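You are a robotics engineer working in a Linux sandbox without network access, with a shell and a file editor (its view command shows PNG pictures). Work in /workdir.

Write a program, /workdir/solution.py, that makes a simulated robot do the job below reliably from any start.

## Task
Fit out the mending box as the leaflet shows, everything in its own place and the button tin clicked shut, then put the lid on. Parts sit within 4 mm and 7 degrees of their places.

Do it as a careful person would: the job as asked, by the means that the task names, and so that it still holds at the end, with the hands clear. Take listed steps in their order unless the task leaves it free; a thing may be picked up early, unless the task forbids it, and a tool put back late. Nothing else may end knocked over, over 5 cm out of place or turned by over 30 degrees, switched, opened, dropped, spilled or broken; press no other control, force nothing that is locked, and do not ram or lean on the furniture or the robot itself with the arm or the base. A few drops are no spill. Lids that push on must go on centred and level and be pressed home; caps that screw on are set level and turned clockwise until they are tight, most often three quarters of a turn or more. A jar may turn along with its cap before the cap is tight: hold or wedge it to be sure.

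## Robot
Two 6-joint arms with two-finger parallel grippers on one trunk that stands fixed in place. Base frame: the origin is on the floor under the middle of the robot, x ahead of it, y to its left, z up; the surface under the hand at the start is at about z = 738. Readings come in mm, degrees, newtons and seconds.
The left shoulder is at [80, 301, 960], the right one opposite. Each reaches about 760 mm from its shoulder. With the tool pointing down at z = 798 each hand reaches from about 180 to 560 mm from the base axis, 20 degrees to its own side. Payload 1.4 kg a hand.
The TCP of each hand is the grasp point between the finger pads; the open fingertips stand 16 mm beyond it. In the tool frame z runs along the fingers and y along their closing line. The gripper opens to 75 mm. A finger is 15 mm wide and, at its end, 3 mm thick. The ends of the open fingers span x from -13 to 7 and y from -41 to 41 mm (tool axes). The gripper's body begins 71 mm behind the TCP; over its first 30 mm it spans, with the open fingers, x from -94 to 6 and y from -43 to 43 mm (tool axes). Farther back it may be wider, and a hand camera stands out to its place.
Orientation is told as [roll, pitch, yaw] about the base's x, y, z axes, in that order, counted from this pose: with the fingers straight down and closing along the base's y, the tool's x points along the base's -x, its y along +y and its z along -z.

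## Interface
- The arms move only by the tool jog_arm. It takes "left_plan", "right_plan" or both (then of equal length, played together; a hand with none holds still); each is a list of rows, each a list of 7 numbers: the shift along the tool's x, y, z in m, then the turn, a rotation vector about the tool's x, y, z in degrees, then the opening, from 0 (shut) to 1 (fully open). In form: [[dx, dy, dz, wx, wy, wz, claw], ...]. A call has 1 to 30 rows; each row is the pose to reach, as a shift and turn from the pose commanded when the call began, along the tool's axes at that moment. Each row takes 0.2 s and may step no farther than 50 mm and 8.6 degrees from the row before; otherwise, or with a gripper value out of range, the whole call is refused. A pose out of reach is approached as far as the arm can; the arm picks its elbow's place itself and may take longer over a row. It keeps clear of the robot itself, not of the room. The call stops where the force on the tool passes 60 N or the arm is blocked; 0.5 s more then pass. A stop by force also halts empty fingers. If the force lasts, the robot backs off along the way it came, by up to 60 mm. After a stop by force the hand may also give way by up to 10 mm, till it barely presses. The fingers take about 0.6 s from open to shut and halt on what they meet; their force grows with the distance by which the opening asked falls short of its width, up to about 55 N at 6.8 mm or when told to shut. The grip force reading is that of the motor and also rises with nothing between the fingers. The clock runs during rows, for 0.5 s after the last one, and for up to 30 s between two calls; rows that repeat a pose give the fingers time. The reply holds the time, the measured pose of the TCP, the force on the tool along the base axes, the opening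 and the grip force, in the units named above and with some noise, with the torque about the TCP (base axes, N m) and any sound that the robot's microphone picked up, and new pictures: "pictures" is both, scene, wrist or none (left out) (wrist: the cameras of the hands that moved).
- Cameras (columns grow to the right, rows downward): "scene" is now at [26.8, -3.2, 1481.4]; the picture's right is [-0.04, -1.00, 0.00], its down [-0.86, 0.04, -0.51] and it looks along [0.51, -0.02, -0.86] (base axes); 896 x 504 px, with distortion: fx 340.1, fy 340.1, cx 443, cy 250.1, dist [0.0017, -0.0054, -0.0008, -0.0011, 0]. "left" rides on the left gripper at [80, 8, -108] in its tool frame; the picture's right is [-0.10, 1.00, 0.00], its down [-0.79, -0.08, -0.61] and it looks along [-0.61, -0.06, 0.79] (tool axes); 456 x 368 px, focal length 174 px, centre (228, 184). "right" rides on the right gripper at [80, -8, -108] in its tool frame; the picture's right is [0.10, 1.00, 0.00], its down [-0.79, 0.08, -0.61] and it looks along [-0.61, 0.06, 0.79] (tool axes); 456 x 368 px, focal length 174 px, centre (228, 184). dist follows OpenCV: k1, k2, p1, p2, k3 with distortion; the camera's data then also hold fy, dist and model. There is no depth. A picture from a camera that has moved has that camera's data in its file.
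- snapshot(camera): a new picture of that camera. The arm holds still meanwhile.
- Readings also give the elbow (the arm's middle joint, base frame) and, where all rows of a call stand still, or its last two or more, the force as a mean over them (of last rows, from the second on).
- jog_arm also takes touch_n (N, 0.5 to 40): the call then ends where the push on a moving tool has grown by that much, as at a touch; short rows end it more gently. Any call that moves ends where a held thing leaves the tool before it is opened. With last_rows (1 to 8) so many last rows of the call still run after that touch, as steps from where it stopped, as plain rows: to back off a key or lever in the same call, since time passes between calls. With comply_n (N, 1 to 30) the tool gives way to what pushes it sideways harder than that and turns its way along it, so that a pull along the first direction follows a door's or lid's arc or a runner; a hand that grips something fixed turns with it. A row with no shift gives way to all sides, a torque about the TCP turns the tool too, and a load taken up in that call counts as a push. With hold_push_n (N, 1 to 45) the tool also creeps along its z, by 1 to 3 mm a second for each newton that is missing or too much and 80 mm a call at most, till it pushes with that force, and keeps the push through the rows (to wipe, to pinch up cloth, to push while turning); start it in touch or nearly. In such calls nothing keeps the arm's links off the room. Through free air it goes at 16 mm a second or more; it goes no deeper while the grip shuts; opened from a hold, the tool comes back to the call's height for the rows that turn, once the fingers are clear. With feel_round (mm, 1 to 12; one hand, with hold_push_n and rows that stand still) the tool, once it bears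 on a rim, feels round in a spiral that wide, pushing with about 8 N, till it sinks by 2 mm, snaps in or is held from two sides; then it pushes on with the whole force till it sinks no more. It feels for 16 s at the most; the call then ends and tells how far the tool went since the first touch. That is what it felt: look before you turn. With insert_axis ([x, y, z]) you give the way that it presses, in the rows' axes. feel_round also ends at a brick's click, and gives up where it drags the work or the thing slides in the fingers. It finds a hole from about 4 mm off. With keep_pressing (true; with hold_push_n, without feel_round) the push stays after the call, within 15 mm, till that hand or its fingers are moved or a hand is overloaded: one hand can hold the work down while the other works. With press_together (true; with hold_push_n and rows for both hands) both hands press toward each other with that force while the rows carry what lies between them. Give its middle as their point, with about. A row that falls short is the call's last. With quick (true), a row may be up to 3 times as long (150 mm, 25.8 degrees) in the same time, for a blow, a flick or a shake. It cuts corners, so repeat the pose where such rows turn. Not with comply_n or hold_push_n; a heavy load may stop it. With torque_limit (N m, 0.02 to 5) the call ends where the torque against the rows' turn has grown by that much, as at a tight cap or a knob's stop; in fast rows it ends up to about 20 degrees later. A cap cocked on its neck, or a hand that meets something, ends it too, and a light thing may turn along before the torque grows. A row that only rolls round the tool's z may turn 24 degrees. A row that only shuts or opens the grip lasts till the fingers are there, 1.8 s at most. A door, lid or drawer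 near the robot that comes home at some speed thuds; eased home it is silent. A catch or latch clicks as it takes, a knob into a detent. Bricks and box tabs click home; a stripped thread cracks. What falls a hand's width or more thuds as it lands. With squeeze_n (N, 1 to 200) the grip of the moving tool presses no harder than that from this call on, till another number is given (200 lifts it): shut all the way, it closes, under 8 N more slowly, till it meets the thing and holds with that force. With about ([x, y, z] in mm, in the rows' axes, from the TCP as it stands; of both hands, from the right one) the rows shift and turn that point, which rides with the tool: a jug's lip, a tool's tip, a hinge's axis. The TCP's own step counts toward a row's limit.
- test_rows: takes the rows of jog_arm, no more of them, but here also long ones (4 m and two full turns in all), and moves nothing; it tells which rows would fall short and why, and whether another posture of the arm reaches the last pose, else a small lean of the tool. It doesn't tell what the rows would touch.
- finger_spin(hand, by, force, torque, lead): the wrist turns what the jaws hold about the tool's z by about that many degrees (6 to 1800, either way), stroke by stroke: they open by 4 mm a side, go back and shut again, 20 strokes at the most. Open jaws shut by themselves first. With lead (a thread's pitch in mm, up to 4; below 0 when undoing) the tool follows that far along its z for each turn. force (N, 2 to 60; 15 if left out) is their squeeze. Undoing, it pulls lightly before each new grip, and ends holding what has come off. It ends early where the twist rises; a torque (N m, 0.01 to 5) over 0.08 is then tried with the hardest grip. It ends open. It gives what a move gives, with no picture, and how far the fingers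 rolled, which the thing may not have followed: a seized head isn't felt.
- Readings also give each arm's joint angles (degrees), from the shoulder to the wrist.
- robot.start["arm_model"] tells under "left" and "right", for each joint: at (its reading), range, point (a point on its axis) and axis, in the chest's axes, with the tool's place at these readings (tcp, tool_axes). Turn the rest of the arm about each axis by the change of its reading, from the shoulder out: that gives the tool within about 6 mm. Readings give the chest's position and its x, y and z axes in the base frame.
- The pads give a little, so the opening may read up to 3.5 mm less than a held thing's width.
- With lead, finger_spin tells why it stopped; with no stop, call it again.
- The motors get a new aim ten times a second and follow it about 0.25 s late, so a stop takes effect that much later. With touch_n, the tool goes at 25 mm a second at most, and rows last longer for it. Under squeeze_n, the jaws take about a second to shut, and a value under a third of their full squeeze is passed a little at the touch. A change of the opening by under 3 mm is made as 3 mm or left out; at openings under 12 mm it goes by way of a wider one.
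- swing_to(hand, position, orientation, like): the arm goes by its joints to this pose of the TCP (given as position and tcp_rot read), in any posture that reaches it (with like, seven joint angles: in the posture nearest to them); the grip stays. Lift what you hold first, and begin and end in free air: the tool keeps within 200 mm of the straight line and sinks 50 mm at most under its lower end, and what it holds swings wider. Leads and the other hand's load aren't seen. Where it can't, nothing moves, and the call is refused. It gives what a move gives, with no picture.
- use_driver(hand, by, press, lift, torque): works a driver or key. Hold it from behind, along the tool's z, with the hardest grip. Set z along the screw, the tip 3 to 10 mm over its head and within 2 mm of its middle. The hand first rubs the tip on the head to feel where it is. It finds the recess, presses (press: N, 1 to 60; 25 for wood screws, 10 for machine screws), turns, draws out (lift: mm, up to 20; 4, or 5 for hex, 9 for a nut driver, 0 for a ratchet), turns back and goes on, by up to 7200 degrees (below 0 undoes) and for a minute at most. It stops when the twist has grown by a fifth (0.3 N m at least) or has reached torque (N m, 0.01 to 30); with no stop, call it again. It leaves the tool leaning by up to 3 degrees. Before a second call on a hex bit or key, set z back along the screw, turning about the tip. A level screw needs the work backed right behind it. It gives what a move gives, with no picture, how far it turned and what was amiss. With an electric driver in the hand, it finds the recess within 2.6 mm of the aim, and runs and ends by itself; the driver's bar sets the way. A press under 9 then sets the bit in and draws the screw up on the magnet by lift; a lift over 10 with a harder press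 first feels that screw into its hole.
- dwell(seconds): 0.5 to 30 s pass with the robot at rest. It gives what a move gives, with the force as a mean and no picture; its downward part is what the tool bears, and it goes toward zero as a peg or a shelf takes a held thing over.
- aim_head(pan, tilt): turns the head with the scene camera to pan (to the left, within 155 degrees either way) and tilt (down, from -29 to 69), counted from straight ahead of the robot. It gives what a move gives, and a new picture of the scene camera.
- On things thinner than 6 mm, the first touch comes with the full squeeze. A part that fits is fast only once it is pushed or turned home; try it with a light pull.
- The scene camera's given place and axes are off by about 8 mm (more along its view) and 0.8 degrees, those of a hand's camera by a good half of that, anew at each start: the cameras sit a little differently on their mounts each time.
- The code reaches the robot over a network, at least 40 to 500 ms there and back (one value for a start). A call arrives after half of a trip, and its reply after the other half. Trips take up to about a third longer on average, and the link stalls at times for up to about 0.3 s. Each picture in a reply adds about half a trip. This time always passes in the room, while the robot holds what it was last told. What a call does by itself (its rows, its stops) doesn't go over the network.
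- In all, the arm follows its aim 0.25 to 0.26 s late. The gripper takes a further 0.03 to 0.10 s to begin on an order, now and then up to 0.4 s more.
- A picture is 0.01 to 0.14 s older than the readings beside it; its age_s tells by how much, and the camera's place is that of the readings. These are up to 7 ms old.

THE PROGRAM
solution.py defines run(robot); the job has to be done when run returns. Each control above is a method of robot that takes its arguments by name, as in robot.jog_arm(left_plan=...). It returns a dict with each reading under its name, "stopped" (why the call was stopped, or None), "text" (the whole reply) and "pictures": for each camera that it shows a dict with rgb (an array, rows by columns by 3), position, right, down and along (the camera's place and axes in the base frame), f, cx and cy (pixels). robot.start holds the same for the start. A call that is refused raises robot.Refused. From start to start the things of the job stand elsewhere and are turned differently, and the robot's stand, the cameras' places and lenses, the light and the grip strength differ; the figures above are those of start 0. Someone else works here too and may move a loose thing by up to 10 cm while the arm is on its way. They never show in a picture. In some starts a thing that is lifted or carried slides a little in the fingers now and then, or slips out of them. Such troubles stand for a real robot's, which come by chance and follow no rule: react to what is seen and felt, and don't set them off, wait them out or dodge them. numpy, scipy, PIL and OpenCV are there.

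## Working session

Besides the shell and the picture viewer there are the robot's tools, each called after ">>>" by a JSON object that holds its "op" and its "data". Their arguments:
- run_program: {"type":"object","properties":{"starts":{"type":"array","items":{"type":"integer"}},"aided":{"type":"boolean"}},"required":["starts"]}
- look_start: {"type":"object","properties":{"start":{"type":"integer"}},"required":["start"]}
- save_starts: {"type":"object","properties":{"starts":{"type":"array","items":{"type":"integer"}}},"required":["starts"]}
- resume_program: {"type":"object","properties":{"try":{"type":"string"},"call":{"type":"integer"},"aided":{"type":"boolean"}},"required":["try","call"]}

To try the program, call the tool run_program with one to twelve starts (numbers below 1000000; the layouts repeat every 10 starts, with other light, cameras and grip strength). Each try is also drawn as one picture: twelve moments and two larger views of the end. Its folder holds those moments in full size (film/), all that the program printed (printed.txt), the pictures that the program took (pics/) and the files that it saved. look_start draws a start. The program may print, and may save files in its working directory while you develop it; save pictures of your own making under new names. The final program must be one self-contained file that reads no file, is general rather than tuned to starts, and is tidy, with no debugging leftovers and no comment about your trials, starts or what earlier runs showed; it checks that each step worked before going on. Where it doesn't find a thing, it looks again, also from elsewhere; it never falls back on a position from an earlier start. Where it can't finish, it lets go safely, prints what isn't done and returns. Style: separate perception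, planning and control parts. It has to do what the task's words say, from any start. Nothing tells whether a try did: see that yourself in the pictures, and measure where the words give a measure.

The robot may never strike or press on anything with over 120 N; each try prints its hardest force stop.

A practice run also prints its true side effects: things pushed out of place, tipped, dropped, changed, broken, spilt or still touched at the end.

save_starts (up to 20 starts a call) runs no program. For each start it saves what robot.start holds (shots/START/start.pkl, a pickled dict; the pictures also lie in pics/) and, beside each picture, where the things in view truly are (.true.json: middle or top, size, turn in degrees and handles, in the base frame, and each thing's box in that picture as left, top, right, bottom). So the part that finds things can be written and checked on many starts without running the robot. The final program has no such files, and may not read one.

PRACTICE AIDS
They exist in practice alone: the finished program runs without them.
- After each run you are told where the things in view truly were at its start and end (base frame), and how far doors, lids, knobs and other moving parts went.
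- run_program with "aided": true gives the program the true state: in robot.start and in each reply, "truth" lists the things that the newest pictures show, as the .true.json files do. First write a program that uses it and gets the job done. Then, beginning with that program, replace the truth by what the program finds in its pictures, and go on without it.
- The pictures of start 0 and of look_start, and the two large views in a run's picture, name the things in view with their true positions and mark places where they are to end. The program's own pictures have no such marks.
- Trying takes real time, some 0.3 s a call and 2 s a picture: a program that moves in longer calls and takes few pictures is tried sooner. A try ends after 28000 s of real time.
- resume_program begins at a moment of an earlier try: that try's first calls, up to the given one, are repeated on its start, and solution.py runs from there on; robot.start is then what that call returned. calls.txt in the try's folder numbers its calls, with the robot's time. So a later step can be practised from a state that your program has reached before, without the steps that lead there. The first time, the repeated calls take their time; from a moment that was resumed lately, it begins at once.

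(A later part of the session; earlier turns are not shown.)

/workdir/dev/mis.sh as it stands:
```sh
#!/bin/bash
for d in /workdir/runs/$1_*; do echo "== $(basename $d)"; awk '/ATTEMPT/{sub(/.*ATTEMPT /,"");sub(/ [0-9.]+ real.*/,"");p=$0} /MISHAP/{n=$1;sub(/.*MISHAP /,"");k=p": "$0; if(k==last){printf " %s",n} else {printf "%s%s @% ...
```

```bash
cd /workdir && ls && wc -l src/*.py && dev/mis.sh 032
```

```text
crop.py
dev
pics
runs
shots
solution.py
src
start0
v
   343 src/a_geometry.py
   326 src/b_models.py
   201 src/c_vision.py
   232 src/c_vision2.py
   158 src/d_calibration.py
   586 src/e_world.py
   301 src/f_planning.py
   610 src/g_control.py
  2757 total
== 032_start26
[] real 2134 cpu 254
== 032_start28
[] real 2390 cpu 324
== 032_start30
[] real 2393 cpu 289
== 032_start31
black reel: insert it does not go into its holder @528
[] real 2626 cpu 263
== 032_start33
green reel: take the fingers did not get round it @254
[] real 2470 cpu 314
== 032_start34
long divider: find it was not found @106 173
long divider: find there is no clear way for the hand @220
long divider: find it was not found @279
long divider: find there is no clear way for the hand @332
long divider: find it was not found @397 451
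19 left real 2005 cpu 600
== 032_start35
box lid: take the fingers did not close on it as they should @817
box lid: insert it does not go into its holder @938
box lid: check the box was not where it had been @972
long divider: find it was not found @1030 1089 1146 1205
[long divider, box lid] real 4148 cpu 526
== 032_start37
gold thimble: take the fingers did not get round it @576 595 610 626 643 705 765
7 left real 2209 cpu 308
== 032_start38
silver thimble: take the fingers did not get round it @516
silver thimble: hover the arm met something on its way @657
[] real 2807 cpu 381
== 032_start39
short divider 2: insert the box was not where it had been @167
short divider 1: bring the box was not where it had been @205
short divider 1: insert the box was not where it had been @254
short divider 2: find the box was not where it had been @281
short divider 1: insert the box was not where it had been @346
short divider 2: find the box was not where it had been @372
short divider 1: insert the box was not where it had been @403
18 left real 1605 cpu 268
```

```bash
cd /workdir && cat src/g_control.py | head -330
```

```text
# ======================================================================================
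# Control
# ======================================================================================

HOVER = 7.0
SWAYS = np.vstack([np.tile(1.8 * ring(7), (3, 1)), 0 * UP])
TAPS = np.vstack([np.zeros((2, 3)), 1.6 * ring(3), -2.6 * ring(3)])


class Mishap(Exception):
    """A step has not gone as planned."""


class Load:
    """A part in a hand; grip is the tool's pose in the part's frame and width the opening that it takes."""

    def __init__(self, side, part, grip, width):
        self.side, self.part, self.grip, self.width = side, part, grip, width


class Arms:
    """Moves the hands to true poses and takes their pictures."""

    def __init__(self, robot, world, planner):
        self.robot, self.world, self.planner, self.reply = robot, world, planner, robot.start
        self.commanded = {side: tool_read(robot.start, side) for side in SIDES}
        self.opening = dict.fromkeys(SIDES, FULL_OPENING)
        self.load, self.clicked = None, False

    def tool(self, side):
        return self.world.calibration.true_tool(side, tool_read(self.reply, side))

    def tools(self):
        return {side: self.tool(side) for side in SIDES}

    def width(self, side):
        return self.reply[side + "_grip_width"]

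    def jog(self, plans, **options):
        """Plays rows through the readings given for each hand; returns whether the call ended early."""
        for side, readings in plans.items():
            steps = [difference(inverse(self.commanded[side]) @ T, np.eye(4)) for T in readings]
            options[side + "_plan"] = [np.r_[step[:3] / 1000, step[3:], self.opening[side] / FULL_OPENING].tolist() for step in steps]
        self.reply = self.robot.jog_arm(**options)
        self.clicked |= any(sound in self.reply["text"] for sound in ("click", "snap"))
        ended = bool(self.reply["stopped"]) or "out of reach" in self.reply["text"] or "hold_push_n" in options
        if "left the tool" in self.reply["text"]:
            self.reply = self.robot.dwell(seconds=1.5)
        for side, readings in plans.items():
            read = tool_read(self.reply, side)
            for T in (readings[:1] if ended else readings) + [read]:
                self.world.calibration.travelled(side, T)
            self.commanded[side] = read if ended else readings[-1]
        self.mind_load()
        return ended

    def mind_load(self):
        load = self.load
        if load:
            load.part.T = self.tool(load.side) @ inverse(load.grip)
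            if self.width(load.side) < 0.4 * load.width:
                load.part.forget()
                self.load = None
                raise Mishap("it slipped out of the fingers")

    def follow(self, side, tools, step=30.0, **options):
        """Moves through true poses in rows of at most so many mm; returns whether it was stopped."""
        ahead = [reachable(side, self.world.calibration.reading_for(side, tool)) for tool in tools]
        while ahead:
            readings = []
            for last, T in zip([self.commanded[side]] + ahead, ahead):
                rows = int(np.ceil((np.linalg.norm(difference(T, last).reshape(2, 3), axis=1) / (step, 6.5)).max()))
                readings += [between(last, T, (k + 1) / rows) for k in range(rows)]
            if readings and self.jog({side: readings[:24]}, **options):
                return True
            ahead = readings[24:]
        return False

    def slide(self, side, tool, step=12.0, **options):
        return self.follow(side, [tool], step, **options)

    def shortfall(self, side, tool):
        """By how many mm and degrees a true pose lies beyond what the arm can do."""
        reading = self.world.calibration.reading_for(side, tool)
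        return length(difference(reachable(side, reading), reading))

    def lag(self, side):
        """How far a hand stands above where it is told to be."""
        return self.reply[side + "_position"][2] - self.commanded[side][2, 3]

    def lower(self, side, tool, force=2.5):
        """Moves down to a pose in short steps, until the hand bears on something; returns how far above the pose it has ended."""
        free, short = self.lag(side), self.tool(side)[2, 3] - tool[2, 3]
        height = short - free
        for _ in range(int(abs(short) / 4) + 6):
            height -= min(short, 5)
            self.slide(side, raised(tool, height))
            pressed, short = self.lag(side) - free, self.tool(side)[2, 3] - tool[2, 3]
            if pressed > (1 if self.reply[side + "_contact_force"][2] > force else force + 7):
                self.slide(side, raised(tool, height + pressed - 1))
                break
            if short < 1 or self.reply["stopped"]:
                break
        return short

    def shimmy(self, side, tool, size=1.0):
        """Moves slowly to a near pose, swaying in small circles on the way."""
        start, goal = self.commanded[side], self.world.calibration.reading_for(side, tool)
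        self.jog({side: [reachable(side, moved(between(start, goal, (k + 1) / len(SWAYS)), size * sway)) for k, sway in enumerate(SWAYS)]})

    def droop(self, side):
        """The shift and turn by which a load pulls a hand off its command; swaying first undoes the joints' friction."""
        self.jog({side: [reachable(side, moved(self.commanded[side], sway)) for sway in SWAYS]})
        return difference(tool_read(self.reply, side), self.commanded[side]).reshape(2, 3)

    def points(self, side):
        """Points on a hand and on what it holds, in the tool's frame."""
        points = hand_points(round(max(self.width(side), self.opening[side])))
        if self.load and self.load.side == side:
            points = np.vstack([points, self.load.part.at(inverse(self.load.grip)).outward(self.load.part.corners)])
        return points

    def lift_load(self):
        """Raises the held part above all things, and round the platform's edge."""
        side, height = self.load.side, max(self.world.table + CEILING - self.load.part.foot, 10)
        self.follow(side, [off_platform(raised(self.tool(side), rise), self.points(side)) for rise in np.arange(9, height + 9, 9)])

    def travel(self, side, goal):
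        """Goes over the things to a pose, after taking the other arm out of the way if need be."""
        points = self.points(side)
        poses, room = self.planner.path(side, self.tools(), goal, points)
        for azimuth in (0, 60):
            if room <= 18 and not (self.load and self.load.side != side):
                self.draw_in(other(side), azimuth)
                poses, room = self.planner.path(side, self.tools(), goal, points)
        if room < 0:
            raise Mishap("there is no clear way for the hand")
        if self.follow(side, poses[1:]):
            raise Mishap("the arm met something on its way")

    def draw_in(self, side, azimuth):
        """Takes a hand high and near its shoulder, and at least so many degrees round to its own side."""
        joints, outward = joints_for(side, self.tool(side)), OUTWARD[side]
        for goal in drawn_in(side, joints[0], joints[5]), drawn_in(side, outward * max(outward * joints[0], azimuth), joints[5] / 2):
            self.follow(side, self.planner.path(side, self.tools(), goal, self.points(side))[0][1:], 45.0)

    def set_fingers(self, side, opening, squeeze=200):
        self.opening[side] = min(opening, FULL_OPENING)
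        self.jog({side: [self.commanded[side]]}, squeeze_n=squeeze)

    def look(self, *sides):
        """Views of the hands' cameras, taken at one moment; the pause also shows where the hands come to rest."""
        self.jog({side: [self.commanded[side]] for side in sides}, pictures="wrist")
        for side in sides:
            self.commanded[side] = between(self.commanded[side], tool_read(self.reply, side), 0.4)
        return [self.world.view(self.reply, side) for side in sides]

    def overview(self):
        """Views of the whole table from the head, with the arms out of the way."""
        for side in SIDES:
            self.draw_in(side, 88)
        return [self.world.view(self.robot.aim_head(pan=pan, tilt=56), "scene") for pan in (30, -15)]


class Job:
    """Puts the parts in, step by step, and sees to it that each has got to its place."""

    TRIES = 7

    def __init__(self, robot):
        self.world = World(robot.start)
        self.planner = Planner(self.world)
        self.arms = Arms(robot, self.world, self.planner)
        self.misfits = 0

    # ---- looking

    def look(self, *sides):
        """Views of the hands' cameras, set right by the box where they show it."""
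        world, views = self.world, self.arms.look(*sides)
        for view in views:
            if world.overlooks_box(view):
                self.misfits = 0 if world.take_bearing(view) else self.misfits + 1
        if self.misfits >= 3:
            self.misfits = 0
            world.find_box_again(self.arms.overview())
            raise Mishap("the box was not where it had been")
        return [world.place_camera(view) for view in views]

    def go_to_see(self, body, sides=SIDES, eyes=(), margin=18.0, busy=()):
        """Takes the better placed of some hands to where it sees a body; returns that hand, or None."""
        tools = self.arms.tools()
        _, tool, side = min(((*self.planner.viewpoint(side, tools, body, eyes, margin, busy), side) for side in sides), key=lambda o: o[0])
        if tool is None:
            return None
        self.arms.opening[side] = FULL_OPENING
        self.arms.travel(side, tool)
        return side

    def view_of(self, body, views=(), sides=SIDES):
        """A list with one more view of a body, unless no hand can get to see it."""
        side = self.go_to_see(body, sides, [view.eye for view in views])
        return [*views, *(self.look(side) if side else ())]

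    def get_bearings(self):
        """Finds the box, learns the errors of arms and cameras from views of it, and then finds all else."""
        world, overview = self.world, self.arms.overview()
        if not world.find_box(overview):
            raise Mishap("the box was not found")
        world.balance_colours(overview)
        world.survey(overview)
        for side in SIDES[::-1]:
            views = []
            while len(views) < 7 and self.go_to_see(world.box, [side], [view.eye for view in views], 45 if len(views) < 3 else 20):
                views += self.arms.look(side)
                if len(views) == 3:
                    world.calibration.mount_camera(side, views)
                for view in views if len(views) >= 3 else ():
                    view.registered or world.register(view, 7, 100)
            if sum(view.registered for view in views) < 3:
                raise Mishap(f"the {side} hand's camera does not make out the box")
            world.balance_colours([world.place_camera(view) for view in views])
        world.calibration.fix_frame()
        world.survey(overview)
        self.search_overview(overview)

    def search_overview(self, overview):
        for view in overview:
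            self.world.search_for(self.world.unsure(), [view])

    def study(self, part):
        """Looks at a loose part from as many sides as it takes to know its pose; returns the views."""
        world, views = self.world, []
        for count in range(4):
            views = self.view_of(part, views, [nearer_side(part)])
            if not views or part.reach < TINY and count < 2:
                continue
            if part.reach < TINY:
                world.scrutinise(part, views)
                break
            found = world.review(part, world.steady(part, views))
            if part.T is None:
                break
            plain = part.certainty > SURE and abs(part.T[2, 2]) > 0.99
            if found and (abs(world.notch_side(part, views)) > 0.6 if part.notch else count >= min(int(part.failures) + (not plain), 2)):
                break
        return views

    def examine(self, part):
        """Looks closely at a loose part and its neighbours; returns the views, or none if the part is not there."""
        world, views = self.world, self.study(part)
        if not views or part.T is None:
            return []
        world.review_tray(views)
        place = part.centre
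        for neighbour in world.known(part):
            if neighbour.T is not None and not neighbour.seated and length(neighbour.centre - place) < part.reach + neighbour.reach + 45:
                world.review(neighbour, views)
        for count in range(len(views)):
            doubted = [neighbour for neighbour in world.unsure() if neighbour is not part and neighbour.reach < LARGE]
            world.search_for(doubted, views[:count + 1], round_about([place], part.reach + 90))
        if part.T is None:
            return []
        if part.notch and world.notch_side(part, views) < 0:
            part.T = part.T @ spin(180)
        return views

    def search(self, part, place):
        """Looks for the missing parts with a hand over a place, or with the head if there is no place."""
        world = self.world
        if place is None:
            return self.search_overview(self.arms.overview())
        for view in self.view_of(part.at(part.standing(np.eye(4), (*place[:2], world.ground(place, part))))):
            world.search_for(world.unsure(), [view])

    def find(self, part):
        """Views that show a part where it now is. The longer it has to be searched for, the less is asked of a match."""
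        places = [part.last_seen] * (part.last_seen is not None) + [None, *self.world.lookouts(), None]
        credit, part.examined, self.world.calibration.stray = 0.0, [], {}
        for count in range(len(places) + 1):
            if part.T is not None:
                guess, views = part.centre, self.examine(part)
                part.examined.append(part.centre if views else guess)
                doubts = sum(length(part.examined[-1] - letdown) < 20 for letdown in part.letdowns)
                if views and part.certainty * 0.75 ** doubts > credit:
                    credit, match = part.certainty * 0.75 ** doubts, (part.T, part.certainty, views)
            if credit > np.interp(count, (0, 1, 6, 14), (0.8, 1, 1, 0)) * SURE or count == len(places):
                break
            part.forget()
            self.search(part, places[count])
        part.examined = []
        if not credit:
            raise Mishap("it was not found")
        part.T, part.certainty, views = match
        self.planner.stretch_for(part)
        return views

    # ---- handling

    def confirm(self, part, side, views):
        """Fits a part anew with the view of the hand that is to take it. If that has let it down before, the fingers will tell."""
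        before = part.T
        self.world.review(part, self.world.steady(part, views + self.look(side)))
        if part.T is None and len(part.letdowns) < 2:
            raise Mishap("it is no longer where it was")
        part.T = before if part.T is None else part.T

    def hover(self, part, aside, views):
        """Plans a grip and takes a hand over it, again if the view from there shows that the plan does not hold."""
        arms, planner = self.arms, self.planner
        for _ in range(3):
            cost, side, tool, width, stations = planner.pick(part, aside)
            if not np.isfinite(cost):
                raise Mishap("no hand can get it to its place")
            planned, risk = part.T, planner.risk(part, tool, width)
            arms.opening[side] = planner.opening_for(part, tool, width)
            arms.travel(side, raised(tool, max(45, part.top + 40 - tool[2, 3])))
            self.confirm(part, side, views[-2:])
            tool = part.likest(part.T, planned) @ inverse(planned) @ tool
            shift, turn = part.gap(part.T, planned)
            if shift < 8 and turn < 20 and planner.risk(part, tool, width) < 1.5 * risk + 3 and arms.shortfall(side, tool) < 3:
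                return side, tool, width, stations
            planner.stretch_for(part)
        raise Mishap("it keeps moving")

    def straddle(self, part, side, grip, width, views):
        """Lowers the open fingers round a part, anew if they come down beside it; returns the pose in which to close them."""
        arms, tool = self.arms, part.T @ grip
```

```bash
cd /workdir && cat src/g_control.py | tail -n +331
```

```text
        height = arms.tool(side)[2, 3] - tool[2, 3] - 14
        leeway = max(14 - min(length(point - grip[:3, 3]) for point, _, _ in part.pinches), 6)
        for _ in range(3):
            arms.slide(side, raised(tool, height))
            short = arms.lower(side, tool, 3)
            between_fingers = inverse(arms.tool(side)) @ part.T
            self.confirm(part, side, views[-1:])
            planned = arms.tool(side) @ between_fingers
            part.T, (shift, turn) = part.likest(part.T, planned), part.gap(part.T, planned)
            if short <= leeway and shift < 8 and turn < 20:
                return raised(part.T @ grip, (short + 1) * (short > 2))
            arms.slide(side, raised(arms.tool(side), height - short))
            tool = part.T @ grip
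            if not 3 < shift < 30 or turn > 20 or self.planner.risk(part, tool, width) > 4 * REGRIP:
                break
        raise Mishap("the fingers did not get round it")

    def take(self, part, side, tool, width, views):
        """Picks a part up with a planned grip, which is aimed anew once the fingers are round it."""
        arms, planned = self.arms, inverse(part.T) @ tool
        tool = self.straddle(part, side, planned, width, views)
        arms.lower(side, tool, 3)
        arms.set_fingers(side, 0, part.squeeze)
        if not width - 4.5 < arms.width(side) < width + 3 or arms.width(side) < 0.4:
            arms.set_fingers(side, arms.width(side) + PLAY + width * (arms.width(side) < width))
            raise Mishap("the fingers did not close on it as they should")
        grip = inverse(part.T) @ arms.tool(side)
        centred = moved(grip, grip[:3, 1] * ((planned - grip)[:3, 3] @ grip[:3, 1]))
        arms.load = Load(side, part, centred, arms.width(side))
        part.seated, part.origins, part.letdowns, arms.clicked = False, part.origins + [part.T], [], False
        arms.lift_load()

    def sight_load(self, watcher):
        """Finds how the held part sits in the fingers; returns by how many mm that differs from what was thought."""
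        load = self.arms.load
        views = self.look(*filter(None, (watcher, load.side)))
        self.arms.mind_load()
        body = self.world.in_hand(load.part, self.arms.tool(load.side), views) or load.part
        shift, turn = load.part.gap(body.T, load.part.T)
        load.part.T, load.grip = body.T, inverse(body.T) @ self.arms.tool(load.side)
        return shift + np.radians(turn) * body.reach

    def watcher_for(self, station, *others):
        """Takes the free hand to where it sees the mouth of a holder differently from the carrying hand and others."""
        arms, load = self.arms, self.arms.load
        eyes = [carry(arms.tool(side), self.world.calibration.mounts[side][:3, 3]) for side in (load.side, *filter(None, others))]
        busy = [arms.tool(load.side), self.aim(station.T, station.mouth + HOVER), self.aim(station.T, station.mouth / 2)]
        return self.go_to_see(load.part.at(raised(station.T, station.mouth + HOVER)), [other(load.side)], eyes, busy=busy)

    def bring(self, stations):
        """Carries the held part over the best of some stations; returns that one and the hand that watches."""
        arms, load, watcher = self.arms, self.arms.load, None
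        for _ in range(3):
            cost, station, tool = self.planner.put(load.part, load.side, load.grip, load.width, stations)
            if cost > 6 * REGRIP and len(stations) == 1:
                stations = stations + self.planner.stopovers(load.part, stations[0])
                cost, station, tool = self.planner.put(load.part, load.side, load.grip, load.width, stations)
            if tool is None:
                raise Mishap("it cannot be put down as it is held")
            arms.travel(load.side, raised(tool, max(self.world.table + CEILING - load.part.at(station.T).foot, station.mouth + 15)))
            watcher = self.watcher_for(station) if station.mouth else None
            if self.sight_load(watcher) < 8:
                break
        return station, watcher

    def aim(self, target, height):
        """The pose of the tool that has the held part so high over a target."""
        load = self.arms.load
        tool = raised(load.part.likest(target, load.part.T), height) @ load.grip
        if self.arms.shortfall(load.side, tool) > 4:
            raise Mishap("it has shifted in the fingers by more than the arm can make up for")
        return tool

    def dip(self, target, mouth, end):
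        """Starts a divider into its slots: one end goes in first and finds the wall, which lines up the other."""
        load, along = self.arms.load, end * target[:3, 0]
        tilt = np.cross(UP, along) * np.degrees(5 / load.part.reach)
        self.arms.slide(load.side, self.aim(moved(target, -2.5 * along, tilt), mouth + HOVER))
        self.arms.shimmy(load.side, self.aim(moved(target, -2.5 * along, tilt), mouth - 1))
        self.arms.slide(load.side, self.aim(moved(target, 2 * along, tilt), mouth - 2))
        self.arms.shimmy(load.side, self.aim(moved(target, 2 * along, tilt / 2), mouth - 8))
        self.arms.slide(load.side, self.aim(target, mouth - 12))

    def sink(self, target, mouth, droop):
        """Lowers the held part to a target and works it past what it meets; returns whether it is in.

        A round part that is well within its holder is left to slide the rest of the way, unless that has failed before.
        """
        arms, side, part = self.arms, self.arms.load.side, self.arms.load.part
        slack, large = 7 if part.clicks else 2, part.reach > LARGE
        short = arms.lower(side, moved(self.aim(target, -4), *-droop * (1, 1, 0))) - 4
        for force in (2.5, 5, 10):
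            if (short > slack or large) if force < 5 else slack < short < mouth - 5:
                arms.shimmy(side, self.aim(target, short - 3), 1 + large)
                short = arms.lower(side, self.aim(target, -4), force) - 4
            if length((part.centre - part.at(target).centre)[:2]) > 4.5 + part.reach / 20:
                return False
            if part.turns == ROUND and part.failures < 2 and short < mouth / 3:
                return True
        return short < slack + 1.5

    def insert(self, station, watcher):
        """Lines the held part up over its holder and lowers it in; while it meets the rim, it tries a little to the side."""
        world, arms, side, part = self.world, self.arms, self.arms.load.side, self.arms.load.part
        seat = inverse(world.box.T) @ station.T if station.onward else part.seat
        droop = arms.droop(side) if part.reach > LARGE else np.zeros((2, 3))
        for attempt, offset in enumerate(TAPS):
            if attempt == 3:
                watcher = self.watcher_for(station, watcher) or watcher
            for _ in range(3):
                arms.slide(side, moved(self.aim(world.box.T @ seat, station.mouth + HOVER), *-droop))
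                if self.sight_load(watcher) < 2:
                    break
            target = moved(world.box.T @ seat, offset * (1 + (part.reach > LARGE)))
            if part.paint == "ply":
                self.dip(target, station.mouth, (-1) ** attempt)
            if (part.paint != "ply" or self.sight_load(watcher) < 5) and self.sink(target, station.mouth, droop):
                return
            world.calibration.box_may_have_moved(0.5)
            rim = part.at(world.box.T @ seat).foot + station.mouth
            arms.slide(side, raised(arms.tool(side), max(rim - part.foot, 0) + HOVER + part.reach / 6))
            self.sight_load(watcher)
        raise Mishap("it does not go into its holder")

    def let_go(self):
        """Opens the fingers a little and lifts them clear."""
        arms, load = self.arms, self.arms.load
        arms.load = None
        arms.set_fingers(load.side, load.width + 0.7 * PLAY)
        arms.slide(load.side, raised(arms.tool(load.side), 55), 8.0)

    def set_down(self, target):
        self.arms.slide(self.arms.load.side, self.aim(target, 12))
        self.arms.lower(self.arms.load.side, self.aim(target, -15))
        self.let_go()

    def press_home(self, part):
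        """Presses on the middle of a lid, harder and harder until it clicks."""
        arms = self.arms
        side, tool = self.planner.press(part)
        if tool is None:
            raise Mishap("no hand can press on it")
        arms.opening[side] = 0
        arms.travel(side, raised(tool, 15))
        for force in (30, 45):
            if not arms.clicked:
                arms.lower(side, raised(tool, -8))
                arms.jog({side: [arms.commanded[side]] * 15}, hold_push_n=force, insert_axis=(-tool[2, :3]).tolist())
                arms.jog({side: [arms.commanded[side]] * 10}, hold_push_n=1, insert_axis=(-tool[2, :3]).tolist())
                arms.slide(side, raised(tool, 5))
        arms.slide(side, raised(tool, 50))
        if part.clicks and not arms.clicked:
            raise Mishap("it did not click")

    def check(self, part, views=()):
        """Whether a part is seen in its place; it is looked at from more sides before it counts as out of it."""
        for _ in range(3):
            if views and self.world.check_seat(part, views[-2:]):
                return True
            views = self.view_of(part.at(self.world.seat(part)), views)
        return bool(views) and self.world.check_seat(part, views[-2:])

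    def secure(self, part, *sides):
        """Presses a lid home, and makes sure that a part that has been put in sits in its place."""
        if part.lid:
            self.press_home(part)
        if not self.check(part, self.look(*sides) if sides else ()):
            raise Mishap("it does not sit in its place")

    def move(self, part, views, aside):
        """Takes a part up once and puts it aside, or into its seat or, failing that, where it is better placed for it."""
        part.letdowns.append(part.centre)
        side, tool, width, stations = self.hover(part, aside, views)
        self.take(part, side, tool, width, views)
        station, watcher = self.bring(stations)
        if not station.mouth:
            self.set_down(station.T)
            return
        self.insert(station, watcher)
        self.let_go()
        self.world.calibration.box_may_have_moved(0.3)
        if not station.onward:
            self.secure(part, *filter(None, (watcher, side)))

    def advance(self, part):
        """Moves a part, or one that is in its way. A lid that lies askew on the box comes off first, so that the box can be seen."""
        world, last = self.world, part is self.world.parts[-1]
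        if last and not world.glazed() and not self.inspect():
            raise Mishap("the box is not ready for it")
        views = self.find(part)
        if world.at_seat(part) and not part.lid:
            part.seated = True
        elif world.at_seat(part) and (self.arms.clicked or not part.clicks):
            self.secure(part)
        elif culprit := world.intruder(part) or self.planner.hindrance(part):
            self.move(culprit, self.find(culprit), not twins(part, culprit))
        else:
            self.move(part, views, last and world.glazed())

    def recover(self):
        """Puts down what is held: on a free spot or, failing that, where it came from or on whatever is under it."""
        arms = self.arms
        for _ in range(2):
                if arms.load:
                    arms.lift_load()
                    self.set_down(self.bring(self.planner.dumps(arms.load.part))[0].T)
            if load := arms.load:
                arms.travel(load.side, reachable(load.side, raised(load.part.origins[-1] @ load.grip, CEILING)))
            if load := arms.load:
                arms.lower(load.side, raised(arms.tool(load.side), self.world.table - load.part.foot))
                self.let_go()

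    # ---- the job as a whole

    def prepare(self):
        """Gets its bearings, from the beginning again if that fails; returns whether it has them."""
        for _ in range(3):
            try:
                self.get_bearings()
                return True
            except Exception as trouble:
                reason = str(trouble)
                self.world.start_afresh(self.arms.robot.start)
        print(f"Not done: nothing is put into the mending box ({reason}).")
        return False

    def attempt(self, part):
        """Goes on with a part until it is in or something goes wrong; each move counts as a small failure."""
        try:
            while not part.seated and part.failures < self.TRIES:
                part.failures += 0.25
                self.advance(part)
        except Exception as trouble:
            part.failures, part.trouble = part.failures + 0.75, str(trouble)
            self.recover()

    def urgency(self, part):
        """Within a step, parts that are easy to get at come first, and of those the ones with the longest way."""
        if part.T is None:
            return int(part.failures), True, 0.0
        return int(part.failures), self.planner.difficulty(part) > 3 * REGRIP, -length(self.world.seat(part)[:3, 3] - part.centre)

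    def next_part(self):
        """The part to go on with, if any; a lid waits until all before it is in."""
        complete = True
        for step in self.world.steps:
            pending = [part for part in step if not part.seated and part.failures < self.TRIES and (complete or not part.lid)]
            if pending:
                return min(pending, key=self.urgency)
            complete &= all(part.seated for part in step)
        return None

    def inspect(self):
        """Whether all parts are still seen in their places, before the box is closed."""
        views = self.view_of(self.world.box, self.view_of(self.world.box))
        return all([self.check(part, views) for part in self.world.parts[:-1] if part.paint != "tin"])

    def fit_out(self):
        while part := self.next_part():
            self.attempt(part)

    def finish(self):
        """Takes the hands clear, and tells what is not done."""
        self.recover()
        for side in SIDES:
                self.arms.draw_in(side, 30)
        for part in self.world.parts:
            if not part.seated:
                print(f"Not done: the {part.name} is not in its place ({part.trouble}).")


def run(robot):
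    job = Job(robot)
    if job.prepare():
        job.fit_out()
    job.finish()
```

```bash
cd /workdir && head -310 src/e_world.py
```

```text
USUAL_TABLE = 740.0
TINY, LONG, LARGE = 20, 80, 150
DOUBTFUL, SURE = 0.09, 0.25
ASKEW = 4.5
FAR = 680

# How far a pose may be off, as three shifts and three turns; between the fingers they are along the tool's axes.
LOOSE, SHIFTED, SEATED = (4, 4, 5, 10, 10, 10), (3, 3, 3, 0.3, 0.3, 1), (1.5, 1.5, 2.5, 3, 3, 3)
HELD, SLIPPED, SWIVELLED = (1.5, 1, 1.5, 0.15, 0.15, 0.15), (3, 1, 3, 1, 7, 1), (2, 2, 2, 6, 6, 6)


def resting(thing):
    slide = max(2 * thing.grain, 3.5)
    return slide, slide, 0.9, 0.3, 0.3, min(np.degrees(1.5 * slide / thing.reach), 12)


def nearer_side(thing):
    return min(SIDES, key=lambda side: length(thing.centre - SHOULDERS[side]))


def far_out(part):
    """Whether a small part lies where an arm barely reaches it."""
    return part.reach < LONG and length((part.centre - SHOULDERS[nearer_side(part)])[:2]) > FAR


def claim(body):
    """How strongly the pictures speak for a match, against one of another thing in its place."""
    return body.certainty * body.reach


def twins(a, b):
    """Whether two different things look the same."""
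    return a.name != b.name and a.paint == b.paint and a.reach == b.reach


def best(bodies):
    return max(filter(None, bodies), key=lambda body: body.merit, default=None)


def best_supported(bodies):
    return max(bodies, key=lambda body: body.support)


def disc(radius):
    shifts = grid((radius, 1), (radius, 1), (0, 1))
    return shifts[np.linalg.norm(shifts, axis=1) <= radius]


class World:
    """What is known about the things on the table, and how pictures add to it."""

    def __init__(self, start):
        self.start_afresh(start)

    def start_afresh(self, start):
        self.calibration = Calibration(start)
        self.box = Thing("box", box_solids())
        self.table, self.top = USUAL_TABLE, (np.abs(MAP[..., :2] - (480, 50)) < (330, 680)).all(-1)
        self.balance = dict.fromkeys(("scene", *SIDES), 1)
        self.trays, self.furniture, self.steps, self.parts = [], [], [], []

    def fixed(self):
        return [thing for thing in (self.box, PLATFORM, *self.trays, *self.furniture) if thing.T is not None]

    def known(self, but=None):
        return [part for part in self.parts if part.T is not None and (but is None or part.name != but.name)]

    def large(self):
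        return [self.box] + self.trays + [part for part in self.known() if part.reach > LARGE]

    def over_box(self, body):
        return body.T is not None and (np.abs(self.box.inward(body.centre)[:2]) < self.box.corners.max(0)[:2]).all()

    def glazed(self):
        """Whether the lid is over the box; its glass dims and mirrors what is under it."""
        return self.over_box(self.parts[-1])

    def neighbours(self, thing):
        return [part for part in self.known(thing) if part.reach <= LARGE]

    def rivals(self, body):
        """The loose parts that are thought to be in the very room that a body takes up."""
        return [part for part in self.neighbours(body) if not part.seated and max(
            (clearance(a.samples(), [b], 5) < 1.5).mean() for a, b in ((body, part), (part, body))) > 0.3]

    def unsure(self):
        return [part for part in self.parts if part.certainty <= SURE and not part.seated]

    def perches(self, thing):
        """The loose parts that are wide and low enough for a small thing to rest on them."""
        return [part for part in self.neighbours(thing) if thing.reach < LONG and not part.seated and part.certainty > SURE
                and (np.ptp(part.outward(part.corners), axis=0) * (1, 1, -1) > (40, 40, -25)).all()]

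    def perch_under(self, point, thing):
        return next((perch for perch in self.perches(thing) if length((point - perch.centre)[:2]) < 0.9 * perch.reach), None)

    def ground(self, point, thing):
        """The height of what a thing would rest on at a point."""
        if perch := self.perch_under(point, thing):
            return perch.top
        for holder in self.trays + [self.box] * bool(self.parts):
            if (np.abs(holder.inward(point)[:2]) < holder.bounds[0, 1, :2]).all():
                return self.table + holder.bounds[0, 1, 2] * holder.scale
        return self.table

    def seat(self, part):
        return self.box.T @ part.seat

    def at_seat(self, part):
        """Whether a part's pose is that of its seat, as nearly as it can be seen; under its lid the box may have slid unseen."""
        home = part.at(part.likest(self.seat(part), part.T))
        strays = part.outward(part.corners) - home.outward(part.corners)
        if part.reach > LARGE:
            return np.abs(strays).max() < 20 and -5 < strays[:, 2].min() and strays[:, 2].max() < 4
        return (length((part.centre - home.centre) / (3.5, 3.5, 5)) < 1 and part.gap(part.T, home.T)[1] < max(6, 150 / part.reach)
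                and np.linalg.norm(strays, axis=1).max() < 8)

    def intruder(self, part):
        """A loose part that lies in the seat of this one, or in the way down to it."""
        way = np.vstack([part.at(raised(self.seat(part), height)).samples() for height in (0, part.mouth)])
        return next((body for body in self.known(part) if not body.seated and body.certainty > SURE
                     and clearance(way, [body], 5).min() < 2), None)

    def lookouts(self):
        """Places over which to look for something that is missing, the likeliest first."""
        holders = self.trays[:1] + [self.box]
        places = [holder.outward(np.multiply(holder.bounds[0, 1], corner)) for holder in holders
                  for corner in ((0.5, 0.5, 0), (-0.5, -0.5, 0), (0.6, -0.6, 0), (-0.6, 0.6, 0))]
        spread = MAP[::55, ::55][(self.top & (REACHES.min(0) < 700) & ~footprints(self.furniture + holders))[::55, ::55]]
        return places + sorted(spread, key=lambda place: length(place - holders[0].centre))

    # ---- views

    def view(self, reply, camera):
        view = View(reply["pictures"][camera], camera, reply)
        view.rgb = view.rgb * self.balance[camera]
        return self.place_camera(view)

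    def place_camera(self, view):
        """Gives the view the camera pose and the hands that the readings imply."""
        view.T, view.spotter, view.hands = self.calibration.camera_pose(view), None, []
        for side in SIDES:
            tool = self.calibration.true_tool(side, tool_read(view.reply, side))
            view.hands.append(hand_body(round(view.reply[side + "_grip_width"])).at(tool))
            view.hands += limb_bodies(side, tool) if side != view.camera else []
        return view

    def balance_colours(self, views):
        """Takes the colour cast of one camera from how it sees the lining of the empty box."""
        floor = self.box.outward(grid((120, 8), (70, 8), (0, 1)) + UP * FLOOR)
        seen = np.vstack([view.sample(view.project(floor)[None])[0][view.sees(floor, [self.box] + view.hands, 0.1)]
                          for view in views]) + 1
        cast = np.median(seen / seen.mean(1, keepdims=True), 0) * np.mean(PAINT["lining"]) / PAINT["lining"]
        self.balance[views[0].camera] = gains = np.float32(cast ** -0.7)
        for view in views:
            view.rgb, view.spotter = view.rgb * gains, None

    def spotter(self, view, thing):
        backdrop = [body for body in self.fixed() + self.known() if body.reach > LARGE and body.name != thing.name] + view.hands
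        if view.spotter is None or view.spotter.backdrop != backdrop:
            view.spotter = Spotter(view, backdrop, self.table, self.top)
        return view.spotter

    def in_view(self, part, view):
        """The share of the part that the view shows."""
        return view.sees(part.samples(), self.fixed() + self.known(part) + view.hands, 5).mean()

    # ---- the box as the measuring mark

    def overlooks_box(self, view):
        return view.eye[2] > self.table + 95 and length(view.eye - self.box.centre) < 480 and view.shows(view.project(self.box.centre))

    def register(self, view, swing=0.0, limit=40, least=0.35):
        """Fits the camera of a view to the box and learns from that; swing is how far its aim may be off."""
        expected = self.place_camera(view).T
        own = view.hands[0 if view.camera == "left" else -1] if view.camera in SIDES else None

        def sight():
            hands = [body.at(view.T @ inverse(expected) @ body.T) if body is own else body for body in view.hands]
            return view, self.box, self.known() + self.trays + hands

        def aim(x):
            view.T = moved(expected, turn=x, about=own.outward((-44, 0, -100)) if own else None)

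        def arrange(x):
            view.T = moved(guess, *(x * spreads).reshape(2, 3))

        if swing:
            search(aim, grid(*[(swing, swing / 10)] * 3), sight())
        guess, spreads = view.T, np.repeat((10.0, 3.0) if swing else (4.0, 1.0), 3)
        _, covariance, outlines = fit(arrange, 6, lambda: [sight()], (8, 6, 4, 2) if swing else (5, 2))
        view.agreement = agreement(outlines, 30)
        noise = 0.6 * covariance * np.outer(spreads, spreads) + np.diag(np.repeat((0.05, 0.01), 3)) ** 2
        view.surprise = self.calibration.learn(view, self.box, noise, limit) if view.agreement > least else np.inf
        self.move_box(self.calibration.box_pose)
        self.place_camera(view)
        view.registered = view.surprise < limit
        return view.registered

    def take_bearing(self, view):
        """Registers a view; if it does not fit, then either the arm is off or the box has moved."""
        if self.glazed():
            self.register(view)
            return True
        covariance = self.calibration.covariance.copy()
        for distance, swing, least in ((0, 0, 0.35), (0.7, 0, 0.35), (3, 2, 0.4), (0, 7, 0.5), (15, 7, 0.5)):
            self.calibration.box_may_have_moved(distance)
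            if self.register(view, swing, least=least):
                return True
            self.calibration.arm_may_be_off(view.camera)
        self.calibration.covariance = covariance
        return False

    def move_box(self, T):
        for part in self.known():
            if part.seated:
                part.T = T @ inverse(self.box.T) @ part.T
        self.calibration.state[:4] = [*T[:3, 3], heading(T[:3, 0])]
        self.box.T, self.box.scale, self.table = self.calibration.box_pose, self.calibration.scale, T[2, 3]

    # ---- poses of single things

    def fitted(self, thing, T, views, spreads, axes=np.eye(3)):
        """The thing in the pose near T at which its edges fall on those in the views, of which the last counts as true."""
        body, views = thing.at(T), [copy.copy(view) for view in views]
        centre, cameras = body.centre, [view.T for view in views]

        def arrange(x):
            body.T = moved(T, *(x[:6] * spreads).reshape(2, 3) @ axes.T, centre)
            for view, camera, shift in zip(views, cameras, x[6:].reshape(-1, 3)):
                view.T = moved(camera, shift * (0.25 if view.registered and views[-1].registered else 1.5))

        scenery = self.fixed() + self.known(thing)
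        spans = (7, 5, 3, 2) if thing.reach > LONG else (3, 2) if views[-1].camera == "scene" else (6, 3, 2)
        outlines = fit(arrange, 3 + 3 * len(views), lambda: [(view, body, scenery + view.hands) for view in views], spans)[2]
        body.agreement = agreement(outlines, 4)
        body.support = (body.agreement - 0.3) * sum(map(len, outlines))
        return body

    def rated(self, body, views):
        """Notes on a fitted body how much of the pictures it explains, and how certain that makes it."""
        rivals = self.rivals(body)
        others = [part for part in self.neighbours(body) if part not in rivals]
        areas = [Patch(self.spotter(view, body), body, body.centre, others, 0).match(body.T)[:2]
                 for view in views if view.shows(view.project(body.centre))]
        explained, in_view = np.sum(areas + [(0, 0)], 0)
        if body.reach > LONG or self.perch_under(body.centre, body):
            explained = max(explained, in_view * (body.agreement - (0.45 if body.reach > LONG else 0.35)))
        body.merit = explained * (max(2 * body.agreement - 0.45, 0.01) if body.reach < TINY else body.agreement + 0.15)
        body.certainty = body.merit / (in_view + 0.15 * body.reach ** 2)
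        stronger = [part for part in self.neighbours(body) if claim(part) > claim(body) or part.seated]
        if any(twins(body, part) and part.certainty > SURE for part in rivals):
            body.merit = body.certainty = 0.0
        if body.merit > 0 and (set(rivals) & set(stronger) or clearance(body.samples(), self.furniture + stronger, 5).min() < -1):
            body.merit, body.certainty = 0.35 * body.merit, 0.35 * body.certainty
        return body

    def accept(self, part, body):
        """Takes a match for the part, and drops the weaker ones of other parts in its place."""
        for rival in self.rivals(body):
            if claim(rival) < claim(body):
                rival.forget()
        part.T, part.certainty = body.T, body.certainty

    def rested(self, thing, T, view):
        """The nearest resting pose, at the same place in the view, and how many mm it differs from T."""
        ups = np.array([(rest @ thing.symmetries)[:, 2, :3] for rest in thing.rests]).reshape(-1, 3) @ T[:3, :3].T
        up, centre = ups[ups[:, 2].argmax()], thing.at(T).centre
        T = moved(T, turn=unit(np.cross(up, UP)) * angle_between(up, UP), about=centre)
        drop, ray = self.ground(centre, thing) - thing.at(T).foot, unit(centre - view.eye)
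        shift = np.r_[ray[:2] * drop * ray[2] / max(ray[2] ** 2, 0.3), drop]
        return moved(T, shift), np.hypot(drop, np.radians(angle_between(up, UP)) * min(thing.reach, 40))

    def refined(self, thing, T, views):
        """The thing fitted and rated near T: at rest on the ground, unless the pictures show that it leans or lies higher."""
        level, off = self.rested(thing, T, views[-1])
        still = self.rated(self.fitted(thing, level, views, resting(thing)), views)
        if off > ASKEW or len(views) > 1:
            free = self.rated(self.fitted(thing, T if off > ASKEW else still.T, views, LOOSE), views)
            if self.rested(thing, free.T, views[-1])[1] > ASKEW and free.merit > still.merit + (off <= ASKEW) * 0.1 * abs(still.merit):
                return free
        return still

    def spotted(self, thing, views, area):
        """The best match for the thing within an area of the table, as seen in the last view; None if there is none."""
        spotter, matches = self.spotter(views[-1], thing), []
        others = [part for part in self.neighbours(thing) if part not in self.unsure()]
        ways = thing.ways_to_rest(np.degrees(3 * thing.grain / thing.reach))
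        middle = np.mean([thing.at(rest).centre[2] - thing.at(rest).foot for rest in thing.rests])
        for place in spotter.places(thing, self.table + middle + 3, others, area, 5 if thing.reach < LARGE else 8):
            patch = Patch(spotter, thing, place, others, max(0.55 * thing.reach, 12))
            foot = [*place[:2], self.ground(place, thing) if isinstance(thing, Part) else self.table]
            found = sorted((patch.match(thing.standing(way, foot)) for way in ways), key=lambda match: -match[0])
            matches += [match for k, match in enumerate(found[:12]) if all(
                thing.gap(match[2], better[2])[1] > 40 for better in found[:k])]
        bodies, least = [], 0
        for gain, _, T in sorted(matches, key=lambda match: -match[0]):
            if gain > least and len(bodies) < 5 and (area & round_about([thing.at(T).centre], 15)).any():
                bodies.append(self.refined(thing, T, views))
                least = max(least, gain * (0.45 if bodies[-1].agreement > 0.6 else 0.15))
        if not any(body.certainty > SURE for body in bodies):
            bodies += self.perched(thing, views, area)
        return best(bodies)

    def slid(self, thing, T, view, shifts):
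        """The pose under that one of many shifts at which the thing's edges fall best on those of a view."""
        def arrange(shift):
            body.T = moved(T, shift)
```

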